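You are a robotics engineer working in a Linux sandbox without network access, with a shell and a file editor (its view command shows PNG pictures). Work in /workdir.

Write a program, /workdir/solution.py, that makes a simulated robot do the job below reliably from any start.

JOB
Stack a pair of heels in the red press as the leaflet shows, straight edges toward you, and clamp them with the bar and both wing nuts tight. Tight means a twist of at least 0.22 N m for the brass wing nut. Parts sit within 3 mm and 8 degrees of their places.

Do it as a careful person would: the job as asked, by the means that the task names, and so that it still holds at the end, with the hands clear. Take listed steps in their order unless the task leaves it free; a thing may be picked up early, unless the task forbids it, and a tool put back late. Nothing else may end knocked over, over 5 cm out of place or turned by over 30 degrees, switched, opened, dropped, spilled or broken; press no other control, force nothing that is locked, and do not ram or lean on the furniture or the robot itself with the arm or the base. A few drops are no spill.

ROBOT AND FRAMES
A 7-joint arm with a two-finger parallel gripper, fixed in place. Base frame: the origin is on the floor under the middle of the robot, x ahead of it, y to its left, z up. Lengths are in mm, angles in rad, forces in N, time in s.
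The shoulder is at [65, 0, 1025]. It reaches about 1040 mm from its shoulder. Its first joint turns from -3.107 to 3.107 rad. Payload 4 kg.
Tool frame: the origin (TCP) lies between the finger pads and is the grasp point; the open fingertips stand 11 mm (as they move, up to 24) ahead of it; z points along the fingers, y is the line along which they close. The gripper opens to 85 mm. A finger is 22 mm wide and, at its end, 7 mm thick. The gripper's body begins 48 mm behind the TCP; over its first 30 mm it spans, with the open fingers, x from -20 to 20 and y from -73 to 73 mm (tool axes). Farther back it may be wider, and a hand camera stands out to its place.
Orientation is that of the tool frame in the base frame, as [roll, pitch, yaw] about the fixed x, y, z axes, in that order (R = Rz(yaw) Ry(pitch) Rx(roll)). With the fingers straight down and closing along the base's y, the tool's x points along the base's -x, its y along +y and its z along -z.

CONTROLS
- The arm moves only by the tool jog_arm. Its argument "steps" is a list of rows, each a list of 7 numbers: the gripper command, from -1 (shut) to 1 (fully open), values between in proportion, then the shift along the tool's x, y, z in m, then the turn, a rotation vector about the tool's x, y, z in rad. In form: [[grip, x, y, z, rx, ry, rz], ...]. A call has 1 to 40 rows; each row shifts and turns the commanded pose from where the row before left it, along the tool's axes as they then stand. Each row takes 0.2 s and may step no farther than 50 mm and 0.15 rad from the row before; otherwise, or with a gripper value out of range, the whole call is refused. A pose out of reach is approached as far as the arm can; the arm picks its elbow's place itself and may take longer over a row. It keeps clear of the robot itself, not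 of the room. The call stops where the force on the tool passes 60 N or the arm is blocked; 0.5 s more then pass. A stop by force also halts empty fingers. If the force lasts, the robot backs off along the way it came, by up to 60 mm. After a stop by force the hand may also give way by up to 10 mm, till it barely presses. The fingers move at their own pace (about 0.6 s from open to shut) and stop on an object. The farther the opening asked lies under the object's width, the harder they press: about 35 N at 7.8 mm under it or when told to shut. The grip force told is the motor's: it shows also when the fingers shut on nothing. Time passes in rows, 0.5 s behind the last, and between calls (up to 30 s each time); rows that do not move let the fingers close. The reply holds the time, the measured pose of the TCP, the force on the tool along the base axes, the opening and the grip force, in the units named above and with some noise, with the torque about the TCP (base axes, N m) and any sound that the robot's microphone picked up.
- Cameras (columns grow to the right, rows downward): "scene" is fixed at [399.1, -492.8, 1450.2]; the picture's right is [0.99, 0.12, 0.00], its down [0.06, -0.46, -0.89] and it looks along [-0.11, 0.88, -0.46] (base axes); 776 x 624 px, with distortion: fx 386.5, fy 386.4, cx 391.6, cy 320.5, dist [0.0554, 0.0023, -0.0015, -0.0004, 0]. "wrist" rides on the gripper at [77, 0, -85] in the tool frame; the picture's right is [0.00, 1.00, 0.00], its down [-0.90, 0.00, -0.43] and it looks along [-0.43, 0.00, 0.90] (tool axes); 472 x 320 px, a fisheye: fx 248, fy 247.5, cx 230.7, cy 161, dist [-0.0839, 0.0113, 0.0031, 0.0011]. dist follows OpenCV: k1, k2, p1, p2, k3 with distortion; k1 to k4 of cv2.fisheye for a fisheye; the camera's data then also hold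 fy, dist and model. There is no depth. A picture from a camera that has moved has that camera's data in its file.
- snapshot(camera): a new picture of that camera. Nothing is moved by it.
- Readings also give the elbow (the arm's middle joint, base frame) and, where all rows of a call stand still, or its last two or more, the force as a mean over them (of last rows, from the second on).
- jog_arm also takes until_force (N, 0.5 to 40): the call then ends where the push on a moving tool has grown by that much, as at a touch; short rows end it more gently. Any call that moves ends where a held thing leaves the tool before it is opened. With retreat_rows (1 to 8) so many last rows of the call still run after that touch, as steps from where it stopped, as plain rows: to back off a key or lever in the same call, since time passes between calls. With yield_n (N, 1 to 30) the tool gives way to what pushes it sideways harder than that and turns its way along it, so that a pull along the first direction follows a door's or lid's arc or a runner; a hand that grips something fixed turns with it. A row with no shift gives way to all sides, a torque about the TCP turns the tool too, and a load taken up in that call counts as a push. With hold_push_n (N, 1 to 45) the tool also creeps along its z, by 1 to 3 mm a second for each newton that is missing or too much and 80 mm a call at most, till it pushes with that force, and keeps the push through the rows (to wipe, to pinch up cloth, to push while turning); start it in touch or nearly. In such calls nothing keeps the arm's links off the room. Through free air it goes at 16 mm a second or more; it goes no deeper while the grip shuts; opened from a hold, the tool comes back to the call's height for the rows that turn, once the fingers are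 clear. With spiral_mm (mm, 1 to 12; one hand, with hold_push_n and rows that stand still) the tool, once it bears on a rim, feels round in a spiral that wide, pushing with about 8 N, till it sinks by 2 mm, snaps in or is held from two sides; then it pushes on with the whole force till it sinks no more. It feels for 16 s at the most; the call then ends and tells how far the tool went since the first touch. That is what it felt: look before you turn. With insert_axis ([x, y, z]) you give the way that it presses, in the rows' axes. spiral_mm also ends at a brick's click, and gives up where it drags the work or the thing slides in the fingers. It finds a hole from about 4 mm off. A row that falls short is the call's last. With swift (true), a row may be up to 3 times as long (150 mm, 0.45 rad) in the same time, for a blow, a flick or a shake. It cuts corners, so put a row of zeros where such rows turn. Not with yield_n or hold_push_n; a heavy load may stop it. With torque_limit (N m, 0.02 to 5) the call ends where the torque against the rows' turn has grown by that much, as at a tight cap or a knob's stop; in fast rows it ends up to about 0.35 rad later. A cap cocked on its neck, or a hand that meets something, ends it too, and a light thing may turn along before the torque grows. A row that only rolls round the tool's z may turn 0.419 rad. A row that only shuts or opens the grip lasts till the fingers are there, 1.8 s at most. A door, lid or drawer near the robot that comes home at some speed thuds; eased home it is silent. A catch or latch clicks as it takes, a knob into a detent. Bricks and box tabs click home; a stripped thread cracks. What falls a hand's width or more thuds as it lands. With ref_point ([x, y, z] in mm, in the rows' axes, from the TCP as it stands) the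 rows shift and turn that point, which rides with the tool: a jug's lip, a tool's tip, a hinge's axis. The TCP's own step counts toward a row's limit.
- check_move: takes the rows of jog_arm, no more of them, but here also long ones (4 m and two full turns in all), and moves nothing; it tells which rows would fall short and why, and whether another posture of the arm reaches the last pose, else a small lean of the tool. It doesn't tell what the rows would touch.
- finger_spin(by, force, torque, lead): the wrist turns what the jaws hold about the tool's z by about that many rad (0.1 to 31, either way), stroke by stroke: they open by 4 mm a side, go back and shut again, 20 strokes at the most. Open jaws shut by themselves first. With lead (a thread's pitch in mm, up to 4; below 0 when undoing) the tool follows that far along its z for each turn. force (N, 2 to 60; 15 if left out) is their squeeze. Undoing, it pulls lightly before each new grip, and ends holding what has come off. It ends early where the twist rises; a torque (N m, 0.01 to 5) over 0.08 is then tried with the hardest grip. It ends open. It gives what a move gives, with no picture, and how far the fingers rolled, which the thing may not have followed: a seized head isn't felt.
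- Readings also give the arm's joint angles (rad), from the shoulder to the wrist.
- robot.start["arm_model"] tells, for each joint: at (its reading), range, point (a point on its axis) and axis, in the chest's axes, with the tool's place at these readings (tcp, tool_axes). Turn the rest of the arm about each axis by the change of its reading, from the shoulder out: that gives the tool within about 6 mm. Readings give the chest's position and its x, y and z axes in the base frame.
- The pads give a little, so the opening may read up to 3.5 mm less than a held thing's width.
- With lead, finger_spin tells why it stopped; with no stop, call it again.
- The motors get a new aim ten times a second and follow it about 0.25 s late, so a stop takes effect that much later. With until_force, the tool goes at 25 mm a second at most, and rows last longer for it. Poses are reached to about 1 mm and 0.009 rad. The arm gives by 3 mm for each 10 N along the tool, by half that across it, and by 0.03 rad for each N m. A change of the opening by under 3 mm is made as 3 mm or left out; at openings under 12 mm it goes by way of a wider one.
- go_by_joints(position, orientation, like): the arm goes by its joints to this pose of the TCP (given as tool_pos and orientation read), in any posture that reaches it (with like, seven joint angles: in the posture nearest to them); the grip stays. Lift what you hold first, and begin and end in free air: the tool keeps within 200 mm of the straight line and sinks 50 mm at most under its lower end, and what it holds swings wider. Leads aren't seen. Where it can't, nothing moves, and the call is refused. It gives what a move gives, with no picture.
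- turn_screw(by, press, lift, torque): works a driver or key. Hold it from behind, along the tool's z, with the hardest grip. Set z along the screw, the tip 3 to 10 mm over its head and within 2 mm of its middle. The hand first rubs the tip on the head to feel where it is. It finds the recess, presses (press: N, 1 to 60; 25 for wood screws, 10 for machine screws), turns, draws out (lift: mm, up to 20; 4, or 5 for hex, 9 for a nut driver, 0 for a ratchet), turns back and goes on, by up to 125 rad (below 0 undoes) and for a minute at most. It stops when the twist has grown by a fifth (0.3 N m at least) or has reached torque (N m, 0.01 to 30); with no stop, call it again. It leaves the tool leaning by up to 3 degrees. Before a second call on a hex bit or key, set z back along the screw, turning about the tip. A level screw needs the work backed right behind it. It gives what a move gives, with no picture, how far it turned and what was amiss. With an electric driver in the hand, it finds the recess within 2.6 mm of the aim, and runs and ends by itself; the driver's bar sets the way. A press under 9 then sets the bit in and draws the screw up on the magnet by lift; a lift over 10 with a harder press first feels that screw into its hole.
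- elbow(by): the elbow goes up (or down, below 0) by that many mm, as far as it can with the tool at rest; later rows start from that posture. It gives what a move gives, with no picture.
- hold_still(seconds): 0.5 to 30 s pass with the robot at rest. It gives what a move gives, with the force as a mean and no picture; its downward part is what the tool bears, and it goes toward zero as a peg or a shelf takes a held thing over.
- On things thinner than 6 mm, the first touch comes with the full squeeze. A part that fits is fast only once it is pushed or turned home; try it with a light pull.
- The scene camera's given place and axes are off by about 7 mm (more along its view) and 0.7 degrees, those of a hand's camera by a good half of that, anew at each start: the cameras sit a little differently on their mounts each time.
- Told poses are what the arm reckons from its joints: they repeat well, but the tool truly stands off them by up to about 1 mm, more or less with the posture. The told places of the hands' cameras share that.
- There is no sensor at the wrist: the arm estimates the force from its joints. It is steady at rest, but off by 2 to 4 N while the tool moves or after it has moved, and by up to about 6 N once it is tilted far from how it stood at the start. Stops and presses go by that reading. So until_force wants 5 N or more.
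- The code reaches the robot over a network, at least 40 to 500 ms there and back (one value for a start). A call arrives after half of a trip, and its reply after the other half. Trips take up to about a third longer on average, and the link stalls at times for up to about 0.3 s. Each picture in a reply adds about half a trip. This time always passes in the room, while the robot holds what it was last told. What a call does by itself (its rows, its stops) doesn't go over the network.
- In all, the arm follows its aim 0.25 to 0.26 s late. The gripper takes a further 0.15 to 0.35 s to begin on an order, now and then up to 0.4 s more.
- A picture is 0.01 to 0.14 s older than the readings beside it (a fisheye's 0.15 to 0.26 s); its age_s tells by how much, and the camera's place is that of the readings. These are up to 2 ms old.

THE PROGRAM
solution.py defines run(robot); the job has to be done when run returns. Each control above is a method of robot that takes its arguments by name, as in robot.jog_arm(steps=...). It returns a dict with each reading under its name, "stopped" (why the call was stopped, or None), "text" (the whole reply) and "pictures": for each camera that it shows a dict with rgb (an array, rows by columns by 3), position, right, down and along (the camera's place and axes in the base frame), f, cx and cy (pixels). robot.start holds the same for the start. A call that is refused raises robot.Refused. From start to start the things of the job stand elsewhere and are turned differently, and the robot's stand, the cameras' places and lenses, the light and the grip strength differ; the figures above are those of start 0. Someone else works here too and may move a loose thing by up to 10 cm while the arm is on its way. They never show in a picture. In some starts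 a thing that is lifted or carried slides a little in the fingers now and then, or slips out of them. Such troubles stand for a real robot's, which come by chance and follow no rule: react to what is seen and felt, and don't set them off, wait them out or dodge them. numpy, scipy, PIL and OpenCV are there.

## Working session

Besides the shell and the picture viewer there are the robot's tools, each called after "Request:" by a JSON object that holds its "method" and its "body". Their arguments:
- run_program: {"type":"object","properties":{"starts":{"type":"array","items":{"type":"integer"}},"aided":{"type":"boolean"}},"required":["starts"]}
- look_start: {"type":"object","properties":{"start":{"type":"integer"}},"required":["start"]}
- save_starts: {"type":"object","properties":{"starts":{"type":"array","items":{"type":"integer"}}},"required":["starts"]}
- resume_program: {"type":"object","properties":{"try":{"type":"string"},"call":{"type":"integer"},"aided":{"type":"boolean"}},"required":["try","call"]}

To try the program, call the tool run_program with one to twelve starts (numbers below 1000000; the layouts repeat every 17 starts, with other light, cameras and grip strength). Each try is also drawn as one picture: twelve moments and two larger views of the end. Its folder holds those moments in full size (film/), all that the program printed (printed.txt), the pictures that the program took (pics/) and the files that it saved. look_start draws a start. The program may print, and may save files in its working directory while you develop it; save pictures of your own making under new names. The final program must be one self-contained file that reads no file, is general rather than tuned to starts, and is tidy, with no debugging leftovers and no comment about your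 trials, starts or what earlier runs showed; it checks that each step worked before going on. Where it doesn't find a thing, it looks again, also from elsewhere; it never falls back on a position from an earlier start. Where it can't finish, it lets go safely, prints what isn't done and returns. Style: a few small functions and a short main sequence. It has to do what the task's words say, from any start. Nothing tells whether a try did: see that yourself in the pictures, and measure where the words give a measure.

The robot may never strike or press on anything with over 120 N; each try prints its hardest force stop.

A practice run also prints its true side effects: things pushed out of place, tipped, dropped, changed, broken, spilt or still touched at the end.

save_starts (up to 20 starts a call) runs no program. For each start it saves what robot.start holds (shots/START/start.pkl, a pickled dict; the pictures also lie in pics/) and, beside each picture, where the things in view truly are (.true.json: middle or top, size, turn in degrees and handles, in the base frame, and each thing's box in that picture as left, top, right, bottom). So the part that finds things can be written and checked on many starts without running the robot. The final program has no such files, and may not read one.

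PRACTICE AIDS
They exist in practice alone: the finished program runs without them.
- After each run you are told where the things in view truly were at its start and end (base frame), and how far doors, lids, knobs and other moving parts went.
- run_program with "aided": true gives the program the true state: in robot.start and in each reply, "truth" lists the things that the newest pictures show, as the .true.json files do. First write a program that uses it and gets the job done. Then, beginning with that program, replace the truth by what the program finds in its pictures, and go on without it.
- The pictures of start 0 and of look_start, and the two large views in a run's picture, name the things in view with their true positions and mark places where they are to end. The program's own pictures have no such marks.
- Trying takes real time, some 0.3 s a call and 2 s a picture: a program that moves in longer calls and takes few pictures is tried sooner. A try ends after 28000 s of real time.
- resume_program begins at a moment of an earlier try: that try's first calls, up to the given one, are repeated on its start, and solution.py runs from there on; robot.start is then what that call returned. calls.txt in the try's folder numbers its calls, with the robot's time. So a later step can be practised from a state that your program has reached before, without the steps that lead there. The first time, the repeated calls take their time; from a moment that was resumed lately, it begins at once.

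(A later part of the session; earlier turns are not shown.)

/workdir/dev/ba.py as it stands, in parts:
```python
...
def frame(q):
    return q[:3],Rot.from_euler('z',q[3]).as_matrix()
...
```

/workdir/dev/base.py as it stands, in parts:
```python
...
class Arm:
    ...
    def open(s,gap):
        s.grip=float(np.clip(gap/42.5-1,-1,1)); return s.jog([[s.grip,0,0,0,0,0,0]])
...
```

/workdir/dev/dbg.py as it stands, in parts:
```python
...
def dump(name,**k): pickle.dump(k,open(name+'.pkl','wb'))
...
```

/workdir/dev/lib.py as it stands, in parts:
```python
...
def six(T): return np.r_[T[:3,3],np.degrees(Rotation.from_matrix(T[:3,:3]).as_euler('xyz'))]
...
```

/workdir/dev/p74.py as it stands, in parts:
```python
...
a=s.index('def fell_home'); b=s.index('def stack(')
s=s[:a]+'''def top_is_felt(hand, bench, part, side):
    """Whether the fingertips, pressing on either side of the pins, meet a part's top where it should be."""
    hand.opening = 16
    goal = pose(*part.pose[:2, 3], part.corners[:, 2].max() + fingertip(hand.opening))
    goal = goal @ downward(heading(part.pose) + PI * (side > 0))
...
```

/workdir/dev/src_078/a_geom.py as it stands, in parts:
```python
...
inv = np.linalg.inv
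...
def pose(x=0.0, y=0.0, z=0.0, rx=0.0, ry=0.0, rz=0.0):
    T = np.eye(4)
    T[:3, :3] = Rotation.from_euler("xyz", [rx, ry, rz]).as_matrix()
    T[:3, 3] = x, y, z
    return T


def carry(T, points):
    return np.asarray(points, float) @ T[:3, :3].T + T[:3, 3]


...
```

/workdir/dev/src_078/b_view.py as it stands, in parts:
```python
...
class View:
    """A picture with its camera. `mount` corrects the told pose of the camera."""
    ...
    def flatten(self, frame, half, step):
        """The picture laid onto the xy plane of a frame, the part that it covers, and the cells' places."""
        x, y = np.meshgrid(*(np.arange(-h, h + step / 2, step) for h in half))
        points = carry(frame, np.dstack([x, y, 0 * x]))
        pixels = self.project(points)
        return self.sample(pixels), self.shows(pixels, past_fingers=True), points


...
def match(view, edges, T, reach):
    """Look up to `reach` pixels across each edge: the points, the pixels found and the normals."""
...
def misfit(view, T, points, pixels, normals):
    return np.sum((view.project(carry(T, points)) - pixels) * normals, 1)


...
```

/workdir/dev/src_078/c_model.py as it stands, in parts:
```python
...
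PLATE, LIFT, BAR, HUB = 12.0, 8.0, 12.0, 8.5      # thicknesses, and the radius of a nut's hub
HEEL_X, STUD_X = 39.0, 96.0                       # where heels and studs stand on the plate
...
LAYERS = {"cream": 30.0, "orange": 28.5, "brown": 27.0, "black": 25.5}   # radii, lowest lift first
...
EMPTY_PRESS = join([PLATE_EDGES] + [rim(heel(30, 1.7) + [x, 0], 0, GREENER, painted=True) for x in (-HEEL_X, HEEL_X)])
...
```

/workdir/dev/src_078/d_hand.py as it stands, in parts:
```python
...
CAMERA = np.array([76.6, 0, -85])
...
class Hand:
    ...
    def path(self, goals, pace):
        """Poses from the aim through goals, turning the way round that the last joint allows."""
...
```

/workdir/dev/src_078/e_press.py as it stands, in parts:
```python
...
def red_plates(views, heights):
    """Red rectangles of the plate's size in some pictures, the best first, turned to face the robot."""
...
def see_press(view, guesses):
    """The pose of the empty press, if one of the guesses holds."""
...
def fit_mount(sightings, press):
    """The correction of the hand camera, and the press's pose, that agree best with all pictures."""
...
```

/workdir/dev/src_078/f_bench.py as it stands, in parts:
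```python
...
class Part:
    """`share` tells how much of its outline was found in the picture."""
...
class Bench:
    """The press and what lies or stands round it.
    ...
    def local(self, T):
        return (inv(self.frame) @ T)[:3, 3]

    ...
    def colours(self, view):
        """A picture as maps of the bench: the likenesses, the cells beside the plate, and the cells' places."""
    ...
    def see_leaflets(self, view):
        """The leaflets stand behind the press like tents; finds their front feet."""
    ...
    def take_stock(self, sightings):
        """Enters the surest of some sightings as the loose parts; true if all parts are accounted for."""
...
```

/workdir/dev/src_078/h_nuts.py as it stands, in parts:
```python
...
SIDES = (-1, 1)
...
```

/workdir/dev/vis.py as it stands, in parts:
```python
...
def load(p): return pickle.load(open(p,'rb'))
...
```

```bash
cd /workdir/dev; cat src/g_handle.py
```

```text
# ---------------------------------------------------------------- taking and putting down

@dataclass
class Grasp:
    """A way to hold a part. The pads meet it round `at`, in the frame that the part rests on."""
    at: tuple
    yaw: float
    width: float
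    lean: float = 0.0
    height: float = 1.0      # of the fingers' lowest corner
    play: float = 10.0       # how much wider the jaws come down
    follow: float = 0.0      # the share of a lying nut's roll that the hand takes on
    doubt: float = 4.5       # how far the shut jaws may be off the width

    def tool(self, part, up=0.0):
        T = pose(ry=-self.follow * part.pose[2, 0]) @ downward(self.yaw, self.lean)
        T[:2, 3] = self.at - carry(T, [-7 * np.sign(self.lean), 0, fingertip(self.width) - 4])[:2]
        T[2, 3] = self.height + up - carry(T, hand_points(self.width))[:, 2].min()
        return part.place @ T


BY_WING_TIPS = Grasp((0, -7), PI / 2, 38, height=-0.5, play=7, follow=0.55)
BY_HUB = Grasp((0, 0), 0, 2 * HUB, height=2.5)


def square_grasp(kind, yaw):
    """The grasp with which a lift or the bar goes into the press."""
    if kind == "bar":
        return Grasp((-9 * np.cos(yaw), 0), yaw, 34, height=2)
    return Grasp((0, (LAYERS[kind] - 25) / 2), yaw, LAYERS[kind] + 29)


def wanted_grasps(part, side):
    """The grasps that get a part on its way to one side of the press."""
    if part.kind == "nut":
        return [BY_WING_TIPS] if part.on_its_side else [BY_HUB, replace(BY_HUB, yaw=PI)]
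    yaws = (0, PI) if part.kind == "bar" else [PI * (side > 0)]
    return [replace(square_grasp(part.kind, yaw), play=play) for play in (10, 6) for yaw in yaws]


def any_grasps(part, on_bench):
    """All the grasps that will do to move a part, the surest first."""
    if part.kind == "bar":
        grasps = [Grasp((0, 0), 0, 34, height=height) for height in (2, 7)]
    elif part.kind == "nut" and part.on_its_side:
        grasps = [replace(BY_WING_TIPS, at=(0, y), doubt=15) for y in (-4.5, -9, 0)]
        grasps += [Grasp((x, 0), 0, 21, height=0, doubt=15) for x in (-10, 10)]    # a finger jams between the wings
    elif part.kind == "nut":
        grasps = [BY_HUB] + [Grasp((0, 0), PI / 2, 38, height=height) for height in (6, 14)]
    else:
        radius = LAYERS[part.kind]
        corner = np.hypot(0.936 * radius, 29)
        grasps = [square_grasp(part.kind, 0), Grasp((0, -2), PI / 2, 2 * radius)]
        for side in (-1, 1):
            way = np.array([side * 0.936 * radius, -29]) / corner
            grasps += [Grasp([0, 2] + way * (corner - radius) / 2, np.arctan2(way[0], -way[1]), corner + radius)]
    if not on_bench:
        grasps += [replace(grasp, height=2.5) for grasp in grasps if grasp.height < 2]
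    return [replace(grasp, yaw=grasp.yaw + turn, lean=lean, play=play)
            for lean, play, grasp, turn in product((0, 0.3, -0.3, 0.55, 0.8, 1.0), (10, 5), grasps, (0, PI))]


def workable(bench, grasp, part, but, margin, spare=0.0):
    """Whether the arm reaches a grasp, the hand finds room there, and it has not failed before."""
    T = grasp.tool(part)
    points = [carry(raised(T, up), hand_points(grasp.width + grasp.play)) for up in (0, 12)]
    return (in_reach(T, spare) and in_reach(raised(T, 110), spare) and bench.room(np.vstack(points), but) > margin
            and not any(np.all(abs(T - miss) < [0.22, 0.22, 0.22, 5]) for miss in bench.misses))


def look_again(hand, bench, part):
    """Fits a part anew from close by; false if it is not there."""
    seen = bench.refit(hand.look(), part)
    note("near", part.kind, seen.share, six(inv(part.pose) @ seen.pose))
    if seen.share > 0.4:
        part.pose = seen.pose
    return seen.share > 0.4


def close_in(hand, bench, part, grasp):
    """Comes down over a part, looking at it on the way; false if things no longer lie as planned."""
    hand.opening = grasp.width + grasp.play
    travel(hand, bench, raised(grasp.tool(part), 105))
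    view = hand.look()
    bench.loose.remove(part)
    for seen in sorted([*bench.sight(view), bench.refit(view, part)], key=lambda seen: seen.share):
        if seen.share > (0.5 if apart(seen.place, part.place) < 20 else 0.7):
            bench.add(seen)
    same = [seen for seen in bench.loose if seen.kind == part.kind and apart(seen.place, part.place) < 20
            and seen.on_its_side == part.on_its_side]
    if not same:
        note("not there", part.kind)
        bench.misses.append(grasp.tool(part))
        if len(bench.loose + bench.placed) < len(STOCK):
            survey(hand, bench)
        return False
    turn = wrap(heading(same[0].place) - heading(part.place))
    either_way = part.kind in ("bar", "nut") and not part.on_its_side
    part.pose = same[0].pose @ pose(rz=PI * (either_way and abs(turn) > PI / 2))
    bench.loose[bench.loose.index(same[0])] = part
    if not workable(bench, grasp, part, part, 1.0):
        note("not workable", part.kind, six(inv(bench.frame) @ part.pose))
        return False
    travel(hand, bench, raised(grasp.tool(part), 105))
    hand.go(grasp.tool(part, 30))
    if not look_again(hand, bench, part):
        bench.misses.append(grasp.tool(part))
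        return False
    return True


def take(hand, bench, part, grasp):
    """Picks a part up; false if it has to be planned anew."""
    if not close_in(hand, bench, part, grasp):
        return False
    goal, roll = grasp.tool(part), part.pose[2, 0]
    hand.go(grasp.tool(part, 20))
    touched = hand.feel(grasp.tool(part, -14 * (bench.bears(part) and grasp.height < 5)), pace=3)
    level = carry(inv(part.place) @ hand.pose, hand_points(hand.gap))[:, 2].min() + 0.3 if touched else 0.0
    if level > 4:
        note("missed", part.kind, level, six(inv(bench.frame) @ goal))
        bench.misses.append(goal)
    else:
        hand.go(grasp.tool(part, level))
    if level > 4 or grasp.follow and look_again(hand, bench, part) and abs(part.pose[2, 0] - roll) > 0.17:
        note("backing off")
        hand.go(grasp.tool(part, 30))
        return False
    hand.grip(grasp.width - 20)      # the full grip, yet jaws that lose their load do not snap shut on a pin
    note("took", part.kind, "level", level, "gap", hand.gap, grasp.width, "at", six(inv(bench.frame) @ part.pose).round(), hand.reply["t"])
    bench.loose.remove(part)
    if abs(hand.gap - grasp.width) > grasp.doubt:
        bench.misses.append(goal)
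        hand.grip(grasp.width + grasp.play)
        raise Trouble(f"the {part.kind} part is not in the fingers")
    hand.load, hand.taken_at = Part(part.kind, inv(hand.pose) @ raised(part.pose, level)), hand.pose
    hand.load.pose[1, 3] = (inv(goal) @ part.pose)[1, 3]
    return True


def let_go(hand, by=12):
    """Opens the jaws by so much and rises; gives the part as it was left."""
    part = Part(hand.load.kind, hand.pose @ hand.load.pose)
    hand.load = None
    hand.grip(hand.gap + by)
    hand.go(raised(hand.aim, 45))
    return part


def touch_down(hand, goal):
    """Lowers the load till it bears; it may have slid in the fingers, but not by much."""
    hand.feel(raised(goal, -10), force=5)
    if hand.pose[2, 3] > goal[2, 3] + 8:
        raise Trouble(f"something lies where the {hand.load.kind} part was to go")


def put_down(hand, bench, goal):
    travel(hand, bench, raised(goal, 20))
    touch_down(hand, goal)
    bench.loose.append(let_go(hand))


def free_places(bench, near, away=0.0):
    """Places on the bench, first those that lie about so far away from a pose."""
    places = [bench.frame @ pose(x, y) for x, y in product(range(-270, 271, 30), range(-135, 111, 35))]
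    return sorted(places, key=lambda place: abs(apart(place, near) - away))


def shift(hand, bench, part, wanted):
    """Moves a part to where the wanted grasp can be had; false if it cannot be taken."""
    here = part.place
    spots = [Part(part.kind, pose(*place[:3, 3], rz=heading(here) + turn) @ inv(here) @ part.pose)
             for place, turn in product(free_places(bench, here, 60), sorted(np.arange(-PI, PI, PI / 6), key=abs))]
    for margin, space in ((4, 25), (4, 10), (1.5, 10)):
        grasps = [grasp for grasp in any_grasps(part, bench.bears(part)) if workable(bench, grasp, part, part, margin)]
        roomy = [moved for moved in spots if grasps and bench.room(moved.corners, part) > space
                 and all(workable(bench, wanted, lying, part, 2 * margin, 0.2) for lying in postures(moved))]
        for grasp, moved in product(grasps, roomy):
            if workable(bench, grasp, moved, part, margin + 2, 0.1):
                note("shift", part.kind, "yaw", grasp.yaw, "w", grasp.width, "lean", grasp.lean, bench.local(here)[:2], bench.local(moved.place)[:2], margin, space)
                if take(hand, bench, part, grasp):
                    put_down(hand, bench, moved.place @ inv(part.place) @ hand.taken_at)
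                return True
    return False


def pushes(bench, part):
    """Ways to push a part with the shut fingers: the room that it gains, and the tool's start and end."""
    foot = np.r_[part.middle[:2], max(part.corners[:, 2].min(), bench.frame[2, 3])]
    for yaw, aside, up in product(np.arange(0, 2 * PI, PI / 8), (0, -12, 12), (2.5, 5, 14)):
        line = pose(*foot, rz=yaw) @ pose(0, aside, up)
        x, y, z = carry(inv(line), part.corners).T
        met, way = (abs(y) < 7) & (z > 3), line[:3, 0]
        if not met.any() or bench.room(np.vstack([part.corners + way * s for s in (9, 18, 27)]) + [0, 0, 4], part) < -2:
            continue
        behind = line @ pose(x[abs(y) < 14].min() - 14, 0, fingertip(0))
        for turn in (PI / 2, -PI / 2, 0, PI):
            track = [behind @ pose(s) @ downward(turn) for s in range(0, 56, 11)]
            if (in_reach(track[0]) and in_reach(track[-1])
                    and np.all(abs(bench.local(track[-1])[:2] - [0, -25]) < [300, 150])
                    and bench.room(np.vstack([carry(T, hand_points(0)) for T in track]), part) > 1.5):
                yield bench.room(part.corners + way * 45 + [0, 0, 4], part) - up - abs(aside) / 2, track[0], track[-1]


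def nudge(hand, bench, part):
    """Pushes a part that cannot be taken out into the open; false if there is no way."""
    _, start, end = max(pushes(bench, part), key=lambda push: push[0], default=(0, None, None))
    if start is None:
        return False
    note("nudge", part.kind, six(inv(bench.frame) @ part.pose), six(inv(bench.frame) @ start), bench.local(end))
    hand.opening = 0
    travel(hand, bench, raised(start, 25))
    if not hand.feel(start, pace=3):
        hand.feel(end, force=10, pace=4)
    survey(hand, bench)
    return True


def fetch(hand, bench, kind, side):
    """Takes a part of a kind with a wanted grasp, moving it first if need be. Fallen parts go first."""
    bench.fallen &= {kind}
    for _ in range(10):
        parts = sorted((part for part in bench.loose if part.kind == kind),
                       key=lambda part: (bench.bears(part), part.on_its_side, apart(part.pose, bench.frame)))
        parts = [part for part in parts if not bench.bears(part)] or parts
        plan = next(((part, grasp) for part in parts for grasp in wanted_grasps(part, side)
                     if bench.bears(part) and workable(bench, grasp, part, part, 2.5)), None)
        if plan and take(hand, bench, *plan):
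            return
        if not (plan or any(shift(hand, bench, part, wanted_grasps(part, side)[0]) for part in parts)
                or any(nudge(hand, bench, part) for part in parts)):
            break
    raise Trouble(f"no {kind} part was found that can be taken")


# ---------------------------------------------------------------- into the press

def see_plate(view, bench, side):
    """The press's pose by one end of its plate."""
    edges = PLATE_EDGES.where(side * PLATE_EDGES.points[:, 0] > 20)
    press, share = refine(view, edges, bench.press, [2, 2, 1, 0.002, 0.002, 0.005])
    if share < 0.4:
        raise Trouble("the press is not seen well")
    return press


def see_load(hand, view):
    """Fits the load anew: it may have slid in the fingers, and rubber squashes between them."""
    load, edges = hand.load, MODELS[hand.load.kind].edges
    if load.kind != "nut":
        x, y, _ = carry(load.pose, edges.points).T
        in_view = view.shows(edges.seen(view, hand.pose @ load.pose)[1])
        edges = edges.where(in_view & (x > -45) & ((abs(x) > 15) | (abs(y) < 12)))
        edges = replace(edges, points=edges.points * [1, min(1, hand.gap / square_grasp(load.kind, 0).width), 1])
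    T, share = refine(view, edges, hand.pose @ load.pose, [3, 1, 0.7, 0.02, 0.03, 0.05], least=1)
    slid = max((refine(view, edges, hand.pose @ pose(x, 0, z) @ load.pose, [4, 1, 3, 0.02, 0.05, 0.05], least=1)
                for x in range(-12, 13, 3) for z in (0, 4)), key=lambda found: found[1])
    note(" load", share, slid[1], six(inv(hand.pose @ load.pose) @ T)[:3], six(inv(hand.pose @ load.pose) @ slid[0]))
    if slid[1] > share + 0.2:
        T, share = slid
        load.pose = inv(hand.pose) @ T
    if share < 0.45:
        raise Trouble(f"the {load.kind} part is not seen well in the fingers")
    return inv(hand.pose) @ T


def line_up(hand, bench, seat, height):
    """Brings the load right over its seat (press frame) by looking at both; gives the seat's pose."""
    held, target, lag = hand.load.pose, bench.press @ seat, np.zeros(2)
    travel(hand, bench, raised(target, height + 18 - seat[2, 3]) @ inv(held))
    for clearance in (14, 6, 6, 6, 6):
        goal = pose(*lag) @ raised(target, height + clearance - seat[2, 3]) @ inv(held)
        hand.go(raised(goal, 4), goal)
        view, lag = hand.look(), (goal - hand.pose)[:2, 3]
        target = see_plate(view, bench, np.sign(bench.local(view.pose)[0])) @ seat
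        held = see_load(hand, view)
        off = inv(target) @ hand.pose @ held
        note(" line_up", "off", six(off), "lag", lag)
        if clearance < 10 and np.hypot(*off[:2, 3]) < 0.6 and abs(heading(off)) < 0.015:
            break
    hand.load.pose = held
    return target


def turned_to(hand, seat, side):
    """A seat, half a turn round if need be, in which the load has the camera standing out to one side."""
    return seat @ pose(rz=PI * round(heading(downward(PI * (side > 0)) @ hand.load.pose) / PI))


def top_is_felt(hand, bench, part, side):
    """Whether the fingertips, pressing on either side of the pins, meet a part's top where it should be."""
    hand.opening = 16
    goal = pose(*part.pose[:2, 3], part.corners[:, 2].max() + fingertip(hand.opening))
    goal = goal @ downward(heading(part.pose) + PI * (side > 0))
    travel(hand, bench, raised(goal, 45))
    hand.feel(raised(goal, -10), force=10, pace=3)
    height = (hand.pose - goal)[2, 3]
    note("felt top", part.kind, height)
    hand.go(raised(goal, 45))
    return abs(height) < 3


def fell_home(hand, bench, kind, seat, side):
    """Whether a part that left the fingers has landed on its seat."""
    home = Part(kind, bench.press @ seat)
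    for part in bench.loose:
        off = inv(home.pose) @ part.pose
        square = off[2, 2] > 0.95 and abs(off[0, 1]) < 0.15 and (kind == "bar" or off[0, 0] > 0)
        near = apart(part.pose, home.pose) < 0.4 * square_grasp(kind, 0).width
        if part.kind == kind and square and near and top_is_felt(hand, bench, home, side):
            bench.loose.remove(part)
            bench.placed.append(home)
            return True
    return False


def stack(hand, bench, kind, side):
    """Slides a lift down its two pins, or the bar down the studs."""
    seat, top = pose(side * HEEL_X, 0, [*LAYERS, "bar"].index(kind) * LIFT), PIN_TOP
    if kind == "bar":
        seat[0, 3], top = 0, STUD_TOP
    if fell_home(hand, bench, kind, seat, side):
        return
    fetch(hand, bench, kind, side)
    for _ in range(2):
        target = line_up(hand, bench, turned_to(hand, seat, side), top)
        hand.feel(raised(hand.aim, seat[2, 3] - top - 14), force=10)
        if (inv(target) @ hand.pose @ hand.load.pose)[2, 3] > top - seat[2, 3] - 4:
            hand.follow([hand.aim] * 2, hold_push_n=10, spiral_mm=4)
            note("spiral")
        off = inv(target) @ hand.pose @ hand.load.pose
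        note("down", kind, side, six(off), hand.reply["wrist_force"], hand.reply["t"])
        if abs(off[2, 3]) < 4.5:
            bench.placed.append(let_go(hand))
            return
    raise Trouble(f"the {kind} part did not slide down to its seat")
```

```bash
cd /workdir; cat runs/078_start1060/calls.txt | sed -n 200,420p | cut -c1-110; ls runs/078_start1060/pics | grep png | tail -n +46 | tr '\n' ' '; cat dev/src/i_main.py; cat dev/lib.py
```

```text
200 373.5 s jog_arm
201 374.9 s jog_arm
202 382.6 s jog_arm
203 384.0 s jog_arm
204 385.1 s jog_arm
205 385.4 s snapshot
206 387.2 s jog_arm
207 388.4 s jog_arm
208 388.7 s snapshot
209 391.7 s jog_arm
210 393.1 s jog_arm
211 394.3 s jog_arm
212 396.2 s jog_arm
213 397.5 s jog_arm
214 402.8 s jog_arm
215 404.1 s go_by_joints
216 405.0 s jog_arm
217 407.9 s jog_arm
218 409.1 s jog_arm
219 409.4 s snapshot
220 413.3 s jog_arm
221 414.4 s jog_arm
222 414.7 s snapshot
223 420.1 s jog_arm
224 421.2 s jog_arm
225 421.5 s snapshot
226 426.0 s jog_arm
227 427.3 s jog_arm
228 427.6 s snapshot
229 432.1 s jog_arm
230 433.2 s jog_arm
231 433.5 s snapshot
232 438.9 s jog_arm
233 440.1 s jog_arm
234 440.4 s snapshot
235 444.9 s jog_arm
236 446.1 s jog_arm
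237 446.3 s snapshot
238 451.3 s jog_arm
239 452.5 s jog_arm
240 452.8 s snapshot
241 458.4 s jog_arm
242 459.7 s jog_arm
243 459.9 s snapshot
244 465.8 s jog_arm
245 466.9 s jog_arm
246 467.1 s snapshot
247 470.0 s jog_arm
248 470.9 s jog_arm
249 475.2 s jog_arm
250 477.3 s go_by_joints
251 478.4 s jog_arm
252 480.9 s jog_arm
253 482.1 s jog_arm
254 482.4 s snapshot
255 486.5 s jog_arm
256 487.7 s jog_arm
257 487.9 s snapshot
258 493.0 s jog_arm
259 494.1 s jog_arm
260 494.4 s snapshot
261 498.8 s jog_arm
262 500.0 s jog_arm
263 500.2 s snapshot
264 504.8 s jog_arm
265 505.9 s jog_arm
266 506.2 s snapshot
267 511.6 s jog_arm
268 512.7 s jog_arm
269 513.0 s snapshot
270 517.7 s jog_arm
271 518.9 s jog_arm
272 519.2 s snapshot
273 524.6 s jog_arm
274 525.7 s jog_arm
275 526.0 s snapshot
276 531.5 s jog_arm
277 532.6 s jog_arm
278 532.9 s snapshot
279 538.6 s jog_arm
280 539.8 s jog_arm
281 540.1 s snapshot
282 542.8 s jog_arm
283 543.8 s jog_arm
284 548.0 s jog_arm
285 549.4 s go_by_joints
286 550.4 s jog_arm
287 553.7 s jog_arm
288 554.9 s jog_arm
289 555.1 s snapshot
290 558.9 s jog_arm
291 560.1 s jog_arm
292 560.5 s snapshot
293 566.5 s jog_arm
294 568.4 s jog_arm
295 568.7 s snapshot
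296 573.4 s jog_arm
297 574.6 s jog_arm
298 574.8 s snapshot
299 579.1 s jog_arm
300 580.2 s jog_arm
301 580.5 s snapshot
302 585.7 s jog_arm
303 587.1 s jog_arm
304 587.3 s snapshot
305 591.7 s jog_arm
306 592.9 s jog_arm
307 593.1 s snapshot
308 597.9 s jog_arm
309 599.0 s jog_arm
310 599.3 s snapshot
311 604.3 s jog_arm
312 605.5 s jog_arm
313 605.7 s snapshot
314 610.8 s jog_arm
315 612.0 s jog_arm
316 612.2 s snapshot
317 614.7 s jog_arm
318 615.6 s jog_arm
319 619.9 s jog_arm
320 622.1 s go_by_joints
321 623.0 s jog_arm
322 625.6 s jog_arm
323 626.7 s jog_arm
324 627.0 s snapshot
325 630.7 s jog_arm
326 631.8 s jog_arm
327 632.1 s snapshot
328 636.6 s jog_arm
329 637.8 s jog_arm
330 638.0 s snapshot
331 641.9 s jog_arm
332 643.1 s jog_arm
333 643.4 s snapshot
334 647.6 s jog_arm
335 648.8 s jog_arm
336 649.0 s snapshot
337 654.2 s jog_arm
338 655.4 s jog_arm
339 655.6 s snapshot
340 660.0 s jog_arm
341 661.2 s jog_arm
342 661.5 s snapshot
343 666.0 s jog_arm
344 667.2 s jog_arm
345 667.4 s snapshot
346 672.2 s jog_arm
347 673.4 s jog_arm
348 673.6 s snapshot
349 678.5 s jog_arm
350 679.6 s jog_arm
351 679.8 s snapshot
352 682.2 s jog_arm
353 683.1 s jog_arm
354 687.4 s jog_arm
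355 689.6 s go_by_joints
356 690.5 s jog_arm
357 693.1 s jog_arm
358 694.3 s jog_arm
359 694.5 s snapshot
360 697.9 s jog_arm
361 699.1 s jog_arm
362 699.3 s snapshot
363 703.7 s jog_arm
364 704.9 s jog_arm
365 705.1 s snapshot
366 708.9 s jog_arm
367 710.0 s jog_arm
368 710.4 s snapshot
369 714.7 s jog_arm
370 715.8 s jog_arm
371 716.1 s snapshot
372 721.4 s jog_arm
373 722.5 s jog_arm
374 722.7 s snapshot
375 727.1 s jog_arm
376 728.4 s jog_arm
377 728.6 s snapshot
378 733.2 s jog_arm
379 734.3 s jog_arm
380 734.6 s snapshot
381 739.6 s jog_arm
382 740.7 s jog_arm
383 741.0 s snapshot
384 745.8 s jog_arm
385 747.0 s jog_arm
386 747.2 s snapshot
387 749.6 s jog_arm
388 750.5 s jog_arm
389 754.8 s jog_arm
390 756.9 s go_by_joints
391 757.9 s jog_arm
392 760.4 s jog_arm
393 761.6 s jog_arm
394 761.9 s snapshot
395 765.4 s jog_arm
396 766.6 s jog_arm
397 766.8 s snapshot
398 771.2 s jog_arm
399 772.3 s jog_arm
400 772.6 s snapshot
401 776.5 s jog_arm
402 777.6 s jog_arm
403 777.9 s snapshot
404 782.2 s jog_arm
405 783.3 s jog_arm
406 783.6 s snapshot
407 788.6 s jog_arm
408 789.8 s jog_arm
409 790.2 s snapshot
410 794.6 s jog_arm
411 795.7 s jog_arm
412 796.0 s snapshot
413 800.5 s jog_arm
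414 801.6 s jog_arm
415 801.9 s snapshot
416 807.0 s jog_arm
417 808.2 s jog_arm
418 808.5 s snapshot
419 813.4 s jog_arm
420 814.5 s jog_arm
242_wrist.png 245_wrist.png 257_wrist.png 261_wrist.png 264_wrist.png 267_wrist.png 270_wrist.png 274_wrist.png 277_wrist.png 280_wrist.png 283_wrist.png 287_wrist.png 295_wrist.png 298_wrist.png 302_wrist.png 305_wrist.png 308_wrist.png 311_wrist.png 314_wrist.png 318_wrist.png 321_wrist.png 324_wrist.png 333_wrist.png 336_wrist.png 339_wrist.png 342_wrist.png 346_wrist.png 349_wrist.png 352_wrist.png 355_wrist.png 358_wrist.png 362_wrist.png 370_wrist.png 373_wrist.png 376_wrist.png 380_wrist.png 383_wrist.png 386_wrist.png 389_wrist.png 392_wrist.png 395_wrist.png 399_wrist.png 407_wrist.png 410_wrist.png 413_wrist.png 416_wrist.png 420_wrist.png 423_wrist.png 426_wrist.png 429_wrist.png 432_wrist.png 435_wrist.png 444_wrist.png 447_wrist.png 450_wrist.png 453_wrist.png 456_wrist.png 459_wrist.png 463_wrist.png 466_wrist.png 469_wrist.png 472_wrist.png 480_wrist.png 483_wrist.png 487_wrist.png 490_wrist.png 493_wrist.png 496_wrist.png 499_wrist.png 502_wrist.png 505_wrist.png 509_wrist.png 

# ---------------------------------------------------------------- the job

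STEPS = ([(stack, kind, side) for kind in LAYERS for side in SIDES] + [(stack, "bar", -1)]
         + [(screw_on, side) for side in SIDES] + [(tighten, SNUG), (tighten, TIGHT)])


def clear_hand(hand, bench):
    """Puts back what is still in the fingers and gets the hand out of the way."""
    hand.follow([hand.aim] * 3)
    if hand.load and hand.gap > hand.opening + 2 and not hand.feel(raised(hand.aim, 30), force=20, pace=3):
        travel(hand, bench, raised(hand.taken_at, 20))
        hand.feel(raised(hand.taken_at, -10), force=5)
    hand.load = None
    hand.grip(max(hand.gap + 10, 30))
    withdraw(hand, bench)


def back_off(hand):
    """Sets down whatever could not be put back, right where it is, and lifts the open hand clear."""
    with suppress(Trouble, hand.robot.Refused):
        if hand.load:
            hand.feel(raised(hand.aim, -150), force=5, pace=4)
    hand.load = None
    with suppress(hand.robot.Refused):
        hand.grip(max(hand.gap + 10, 30))
        hand.feel(raised(hand.aim, 60), force=20, pace=4)


def insist(step, hand, bench, *details):
    """Does a step; after a trouble it frees the hand, looks over the bench anew and tries again."""
    for troubles in range(8):
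        try:
            if troubles:
                clear_hand(hand, bench)
                survey(hand, bench)
            else:
                keep_elbow_up(hand, bench)
            return step(hand, bench, *details)
        except (Trouble, hand.robot.Refused) as trouble:
            print(f"{step.__name__} {details}: {trouble}")
            bench.fallen = {details[0] if step is stack else "nut"}
            keep(f"trouble{ncalls()}", hand, bench)
    clear_hand(hand, bench)
    raise Trouble("a step failed again and again")


def run(robot):
    hand, to_do = Hand(counted(robot)), list(STEPS)
    try:
        bench = Bench(calibrate(hand, find_press(hand)))
        insist(survey, hand, bench)
        note([(p.kind, *bench.local(p.place)[:2].round().astype(int).tolist()) for p in bench.loose])
        while to_do:
            keep(f"step{len(STEPS) - len(to_do)}", hand, bench)
            step, *details = to_do[0]
            insist(step, hand, bench, *details)
            to_do.pop(0)
        withdraw(hand, bench)
        print("Done: both heels are stacked and clamped.")
    except (Trouble, robot.Refused) as trouble:
        print(f"Stopped, as {trouble}. Not done:", [(step.__name__, *details) for step, *details in to_do])
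        back_off(hand)
import glob, pickle, os, sys
_d=os.path.dirname(os.path.abspath(__file__))
for _f in sorted(glob.glob(_d+'/src/*.py')): exec(compile(open(_f).read(),_f,'exec'))
from vis import load, save, grid
np.set_printoptions(precision=2,suppress=True,linewidth=170)
def six(T): return np.r_[T[:3,3],np.degrees(Rotation.from_matrix(T[:3,:3]).as_euler('xyz'))]
def overlay(view,items,s=3,box=None):
    im=cv2.resize(view.lens['rgb'],None,fx=s,fy=s,interpolation=cv2.INTER_CUBIC)
    for e,T,col in items:
        for u,v in e.seen(view,T)[1]: cv2.circle(im,(int((u+.5)*s*16-8),int((v+.5)*s*16-8)),14,col,-1,cv2.LINE_AA,4)
    if box: im=im[box[1]*s:box[3]*s,box[0]*s:box[2]*s]
    return im
import json
def views(d,who='*'):
    return [pickle.load(open(f,'rb')) for f in sorted(glob.glob(f'{d}/v*_{who}.pkl'))]
def truth(s):
    return json.load(open(sorted(glob.glob(f'{_d}/../shots/{s%17}/pics/*scene*.true.json'))[0]))
def note(*a): print(*a)
def bench_of(path):
    d=pickle.load(open('/workdir/runs/'+path+'.pkl','rb'))
    bench=Bench(d['press']); bench.paper_from,bench.leaflets=d['paper'],d['leaflets']
    bench.loose=[Part(*p) for p in d['loose']]; bench.placed=[Part(*p) for p in d['placed']]; bench.fallen=d['fallen']
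    return bench
def view_of(f):
    d=pickle.load(open(glob.glob('/workdir/runs/'+f+'*.pkl')[0],'rb')); return View(d['pic'],d['offset'],d['mount'])
```

View /workdir/runs/078_start1060/film.png

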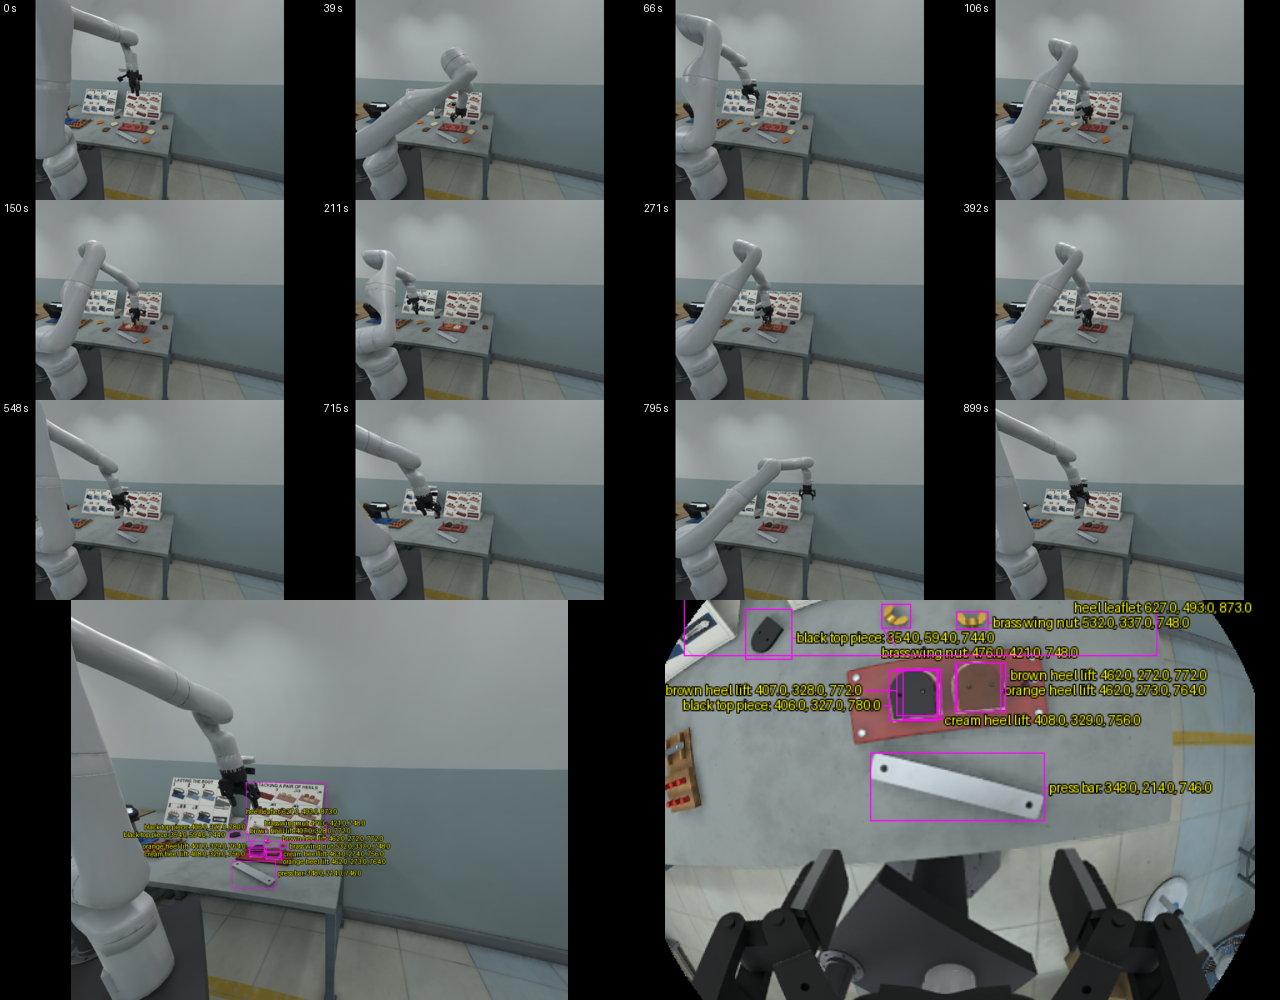

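Request:
{"method": "save_starts", "body": {"starts": [1060]}}

```text
shots/1060: start.pkl, pics/000_scene.true.json, pics/000_wrist.true.json
```

```bash
cd /workdir/dev; cat > t55.py <<'EOF'
from lib import *
from PIL import Image
run='/workdir/runs/078_start1060'
st=pickle.load(open('/workdir/shots/1060/start.pkl','rb'))
offset=st['pictures']['wrist']['position']-carry(pose(*st['tool_pos'],*st['orientation']),CAMERA)
def pic(f):
    d=json.load(open(f[:-4]+'.json')); d['rgb']=np.array(Image.open(f).convert('RGB')); return d
fs=[f for f in sorted(glob.glob(run+'/pics/*_wrist.png'))]
print([os.path.basename(f)[:3] for f in fs[:18]])
fs=[f for f in fs if not f.endswith('000_wrist.png')]
v=View(pic(fs[0]),offset); press=see_press(v,red_plates([v],750+np.arange(-80,81,20))[:4])
mount=np.eye(4); S=[]
for f in fs[1:10]:
    view=View(pic(f),offset,mount); seen=see_press(view,[press])
    if seen is not None:
        found=match(view,EMPTY_PRESS,seen,1.5); S.append((view,[x[abs(misfit(view,seen,*found))<0.8] for x in found])); mount,press=fit_mount(S,press)
print(len(S),six(mount),six(press))
b=Bench(press)
for f in fs[11:13]: b.see_leaflets(View(pic(f),offset,mount))
for l in b.leaflets: print(carry(inv(b.frame),l).round().tolist())
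sight=[]
for f in fs[10:16]:
    ps=list(b.sight(View(pic(f),offset,mount))); sight+=ps
    print(f[-13:],[(p.kind,round(p.share,2),*b.local(p.place)[:2].round()) for p in ps])
placed=[(k,press@pose(s*HEEL_X,0,i*LIFT)) for i,k in enumerate(LAYERS) for s in SIDES][:7]
b.placed=[Part(*p) for p in placed]
sight=[]
for n in (257,261,264,267,270,274,277,280,283,287):
    view=View(pic(f'{run}/pics/{n}_wrist.png'),offset,mount)
    if n in (261,264): b.see_leaflets(view)
    ps=list(b.sight(view)); sight+=ps
    print(n,b.local(view.pose).round(),[(p.kind,round(p.share,2),*b.local(p.place)[:2].round()) for p in ps])
print(b.take_stock(sight))
for l in b.leaflets: print(carry(inv(b.frame),l).round().tolist())
pickle.dump(dict(mount=mount,offset=offset,opening=60,press=press,paper=b.paper_from,leaflets=b.leaflets,loose=[(p.kind,p.pose,p.share) for p in b.loose],placed=placed,fallen={'black'}),open(run+'/state.pkl','wb'))
ims=[pic(f'{run}/pics/{n}_wrist.png')['rgb'] for n in (257,261,280,283)]
cv2.imwrite('/tmp/a.png',cv2.resize(np.vstack([np.hstack(ims[:2]),np.hstack(ims[2:])]),None,fx=1.5,fy=1.5)[...,::-1])
EOF
python3 t55.py; python3 -c "
import json
for t in json.load(open('/workdir/shots/1060/pics/000_scene.true.json')): print(t)
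" | cut -c1-200
```

```text
['000', '005', '009', '012', '016', '020', '023', '027', '031', '035', '038', '046', '050', '054', '058', '062', '067', '077']
9 [ 2.79  1.17  0.47 -0.22  0.04  0.25] [433.89 299.34 753.1    0.     0.   -45.05]
[[-460.0, 120.0, 0.0], [-460.0, 216.0, 265.0], [-460.0, 313.0, 0.0], [-75.0, 120.0, 0.0], [-75.0, 216.0, 265.0], [-75.0, 313.0, 0.0]]
[[25.0, 177.0, 0.0], [25.0, 273.0, 265.0], [25.0, 370.0, 0.0], [208.0, 179.0, 0.0], [208.0, 275.0, 265.0], [208.0, 372.0, 0.0]]
046_wrist.png [('cream', np.float64(0.87), np.float64(-211.0), np.float64(25.0)), ('cream', np.float64(0.89), np.float64(179.0), np.float64(-30.0)), ('orange', np.float64(0.95), np.float64(-372.0), np.float64(32.0)), ('orange', np.float64(0.99), np.float64(168.0), np.float64(-129.0)), ('brown', np.float64(1.0), np.float64(-231.0), np.float64(-66.0)), ('black', np.float64(1.0), np.float64(153.0), np.float64(117.0)), ('bar', np.float64(0.9), np.float64(-1.0), np.float64(-119.0)), ('nut', np.float64(0.87), np.float64(45.0), np.float64(97.0))]
050_wrist.png [('cream', np.float64(1.0), np.float64(-211.0), np.float64(24.0)), ('cream', np.float64(0.97), np.float64(179.0), np.float64(-29.0)), ('orange', np.float64(0.96), np.float64(-373.0), np.float64(32.0)), ('brown', np.float64(1.0), np.float64(-231.0), np.float64(-66.0)), ('black', np.float64(1.0), np.float64(154.0), np.float64(118.0)), ('nut', np.float64(0.79), np.float64(-57.0), np.float64(116.0)), ('nut', np.float64(0.95), np.float64(42.0), np.float64(96.0))]
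054_wrist.png [('cream', np.float64(0.84), np.float64(180.0), np.float64(-29.0)), ('cream', np.float64(0.99), np.float64(-210.0), np.float64(25.0)), ('orange', np.float64(0.99), np.float64(168.0), np.float64(-128.0)), ('brown', np.float64(1.0), np.float64(288.0), np.float64(68.0)), ('black', np.float64(0.97), np.float64(154.0), np.float64(118.0)), ('nut', np.float64(0.78), np.float64(-57.0), np.float64(116.0)), ('nut', np.float64(0.9), np.float64(42.0), np.float64(96.0))]
058_wrist.png [('cream', np.float64(1.0), np.float64(180.0), np.float64(-29.0)), ('cream', np.float64(0.97), np.float64(-209.0), np.float64(24.0)), ('orange', np.float64(1.0), np.float64(169.0), np.float64(-129.0)), ('brown', np.float64(0.99), np.float64(-229.0), np.float64(-66.0)), ('bar', np.float64(0.62), np.float64(1.0), np.float64(-120.0))]
062_wrist.png [('cream', np.float64(0.92), np.float64(180.0), np.float64(-29.0)), ('orange', np.float64(0.99), np.float64(169.0), np.float64(-129.0)), ('black', np.float64(1.0), np.float64(155.0), np.float64(118.0))]
067_wrist.png [('cream', np.float64(0.96), np.float64(181.0), np.float64(-29.0)), ('black', np.float64(1.0), np.float64(155.0), np.float64(118.0))]
257 [-187.  -91.  359.] [('bar', np.float64(0.9), np.float64(-1.0), np.float64(-120.0)), ('nut', np.float64(0.82), np.float64(47.0), np.float64(100.0))]
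261 [-187.   99.  359.] [('nut', np.float64(0.81), np.float64(-57.0), np.float64(116.0)), ('nut', np.float64(0.89), np.float64(43.0), np.float64(96.0))]
264 [172.  99. 360.] [('nut', np.float64(0.79), np.float64(-57.0), np.float64(116.0)), ('nut', np.float64(0.9), np.float64(43.0), np.float64(96.0))]
267 [173. -90. 360.] []
270 [   3. -171.  360.] [('bar', np.float64(0.82), np.float64(0.0), np.float64(-120.0))]
274 [ 313. -140.  360.] [('bar', np.float64(0.74), np.float64(1.0), np.float64(-121.0)), ('bar', np.float64(0.74), np.float64(1.0), np.float64(-121.0))]
277 [299. 192. 360.] [('nut', np.float64(0.86), np.float64(43.0), np.float64(96.0)), ('nut', np.float64(0.92), np.float64(-57.0), np.float64(115.0))]
280 [  2. 119. 359.] [('bar', np.float64(0.97), np.float64(0.0), np.float64(-120.0)), ('nut', np.float64(0.89), np.float64(43.0), np.float64(96.0)), ('nut', np.float64(0.85), np.float64(-57.0), np.float64(116.0))]
283 [-278.  198.  360.] [('nut', np.float64(0.79), np.float64(-57.0), np.float64(115.0)), ('nut', np.float64(0.9), np.float64(42.0), np.float64(95.0))]
287 [-357. -102.  360.] [('bar', np.float64(0.84), np.float64(-0.0), np.float64(-121.0))]
False
[[-460.0, 120.0, 0.0], [-460.0, 216.0, 265.0], [-460.0, 313.0, 0.0], [-75.0, 120.0, 0.0], [-75.0, 216.0, 265.0], [-75.0, 313.0, 0.0]]
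[[25.0, 177.0, 0.0], [25.0, 273.0, 265.0], [25.0, 370.0, 0.0], [208.0, 179.0, 0.0], [208.0, 275.0, 265.0], [208.0, 372.0, 0.0]]
time_s
things
```

View /tmp/a.png

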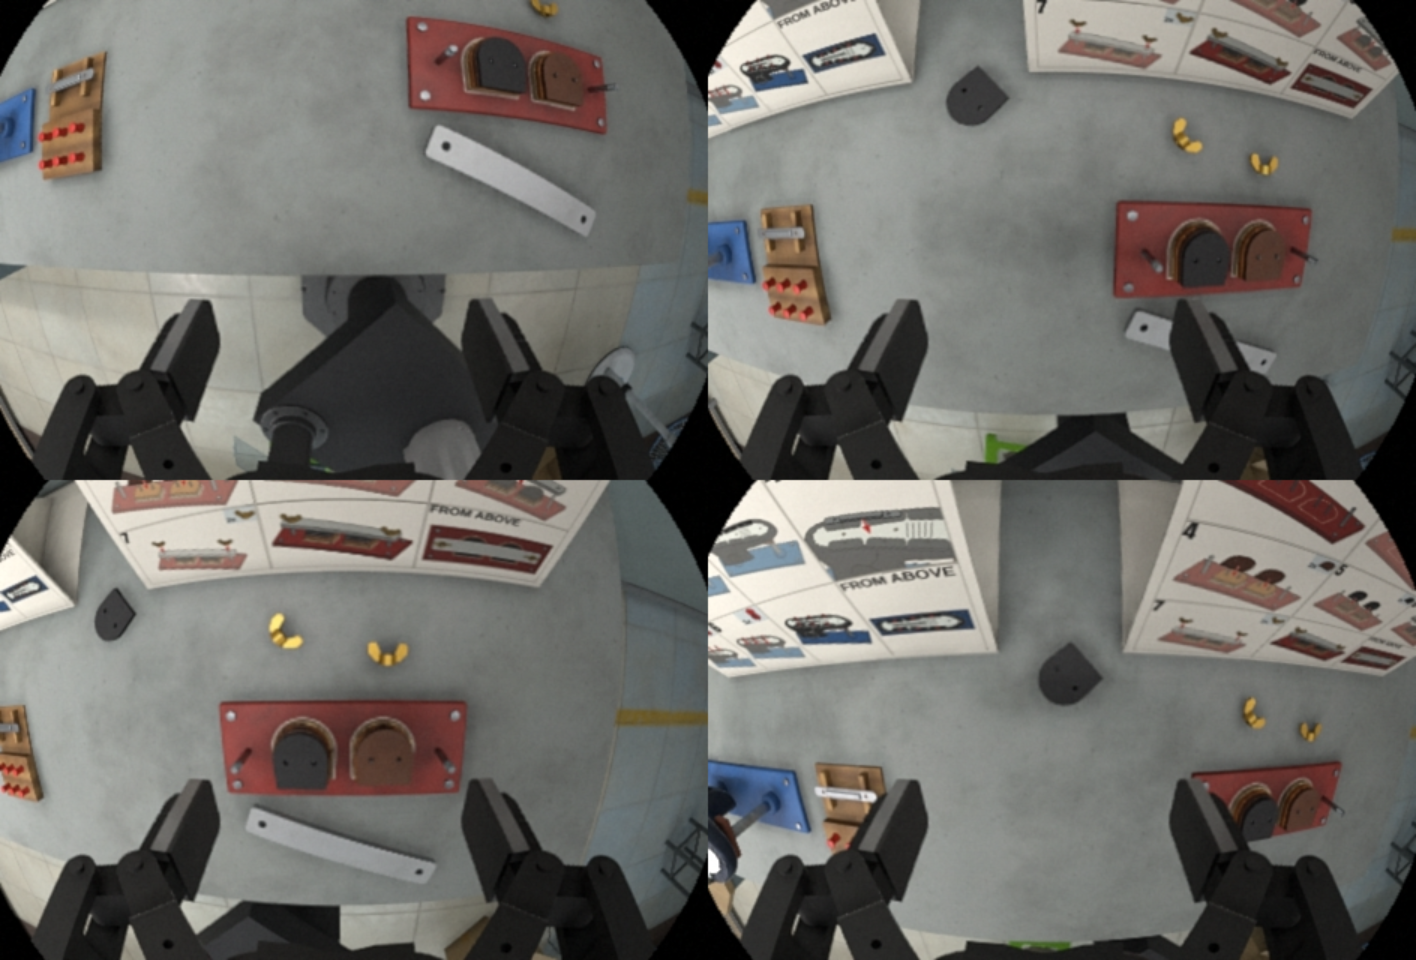

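```bash
cd /workdir/dev; grep -n "COLOURS\|TENT" -A3 src/c_model.py | head -40; cat > t56.py <<'EOF'
from lib import *
from PIL import Image
run='/workdir/runs/078_start1060'
d=pickle.load(open(run+'/state.pkl','rb'))
def pic(f):
    d=json.load(open(f[:-4]+'.json')); d['rgb']=np.array(Image.open(f).convert('RGB')); return d
b=Bench(d['press']); ims=[]
for n in (50,54):
    view=View(pic(f'{run}/pics/{n:03d}_wrist.png'),d['offset'],d['mount'])
    rgb,seen,points=view.flatten(b.frame@pose(*b.MIDDLE,LIFT),b.HALF,b.CELL)
    maps,bare,points=b.colours(view)
    x,y,_=np.moveaxis(carry(inv(b.frame),points),-1,0)
    white = ndimage.binary_closing((maps["bar"] > 0.6) & (y > 120) & (b.columns < 320), np.ones((5, 5)))
    paper = ndimage.binary_opening(white, np.ones((4, 12)))
    ims.append(np.hstack([rgb.astype(np.uint8),np.dstack([maps['bar']*255,maps['bar']*255,paper*255]).astype(np.uint8)]))
cv2.imwrite('/tmp/a.png',cv2.resize(np.vstack(ims),None,fx=2,fy=2)[...,::-1])
EOF
python3 t56.py
```

```text
11:TENT = [(0, 0), (96, 265), (193, 0)]              # a standing leaflet, seen from its side
12-
13-# Colours against the bench top, as logarithms: brightness, red over green, green over blue.
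14:COLOURS = {"bench": (0, 0, 0), "shade": (-0.3, 0, 0), "press": (-0.33, 0.64, 0.03),
15-           "cream": (0.3, 0.09, 0.22), "orange": (-0.2, 0.45, 0.54), "brown": (-0.55, 0.33, 0.17),
16-           "black": (-0.83, 0, -0.04), "bar": (0.28, -0.04, -0.04), "nut": (-0.15, 0.19, 0.72)}
17-BRIGHTER, GREENER, BLUER = np.full(3, 1 / 3), np.array([0, 1.0, 0]), np.array([-0.7, 0, 0.7])
```

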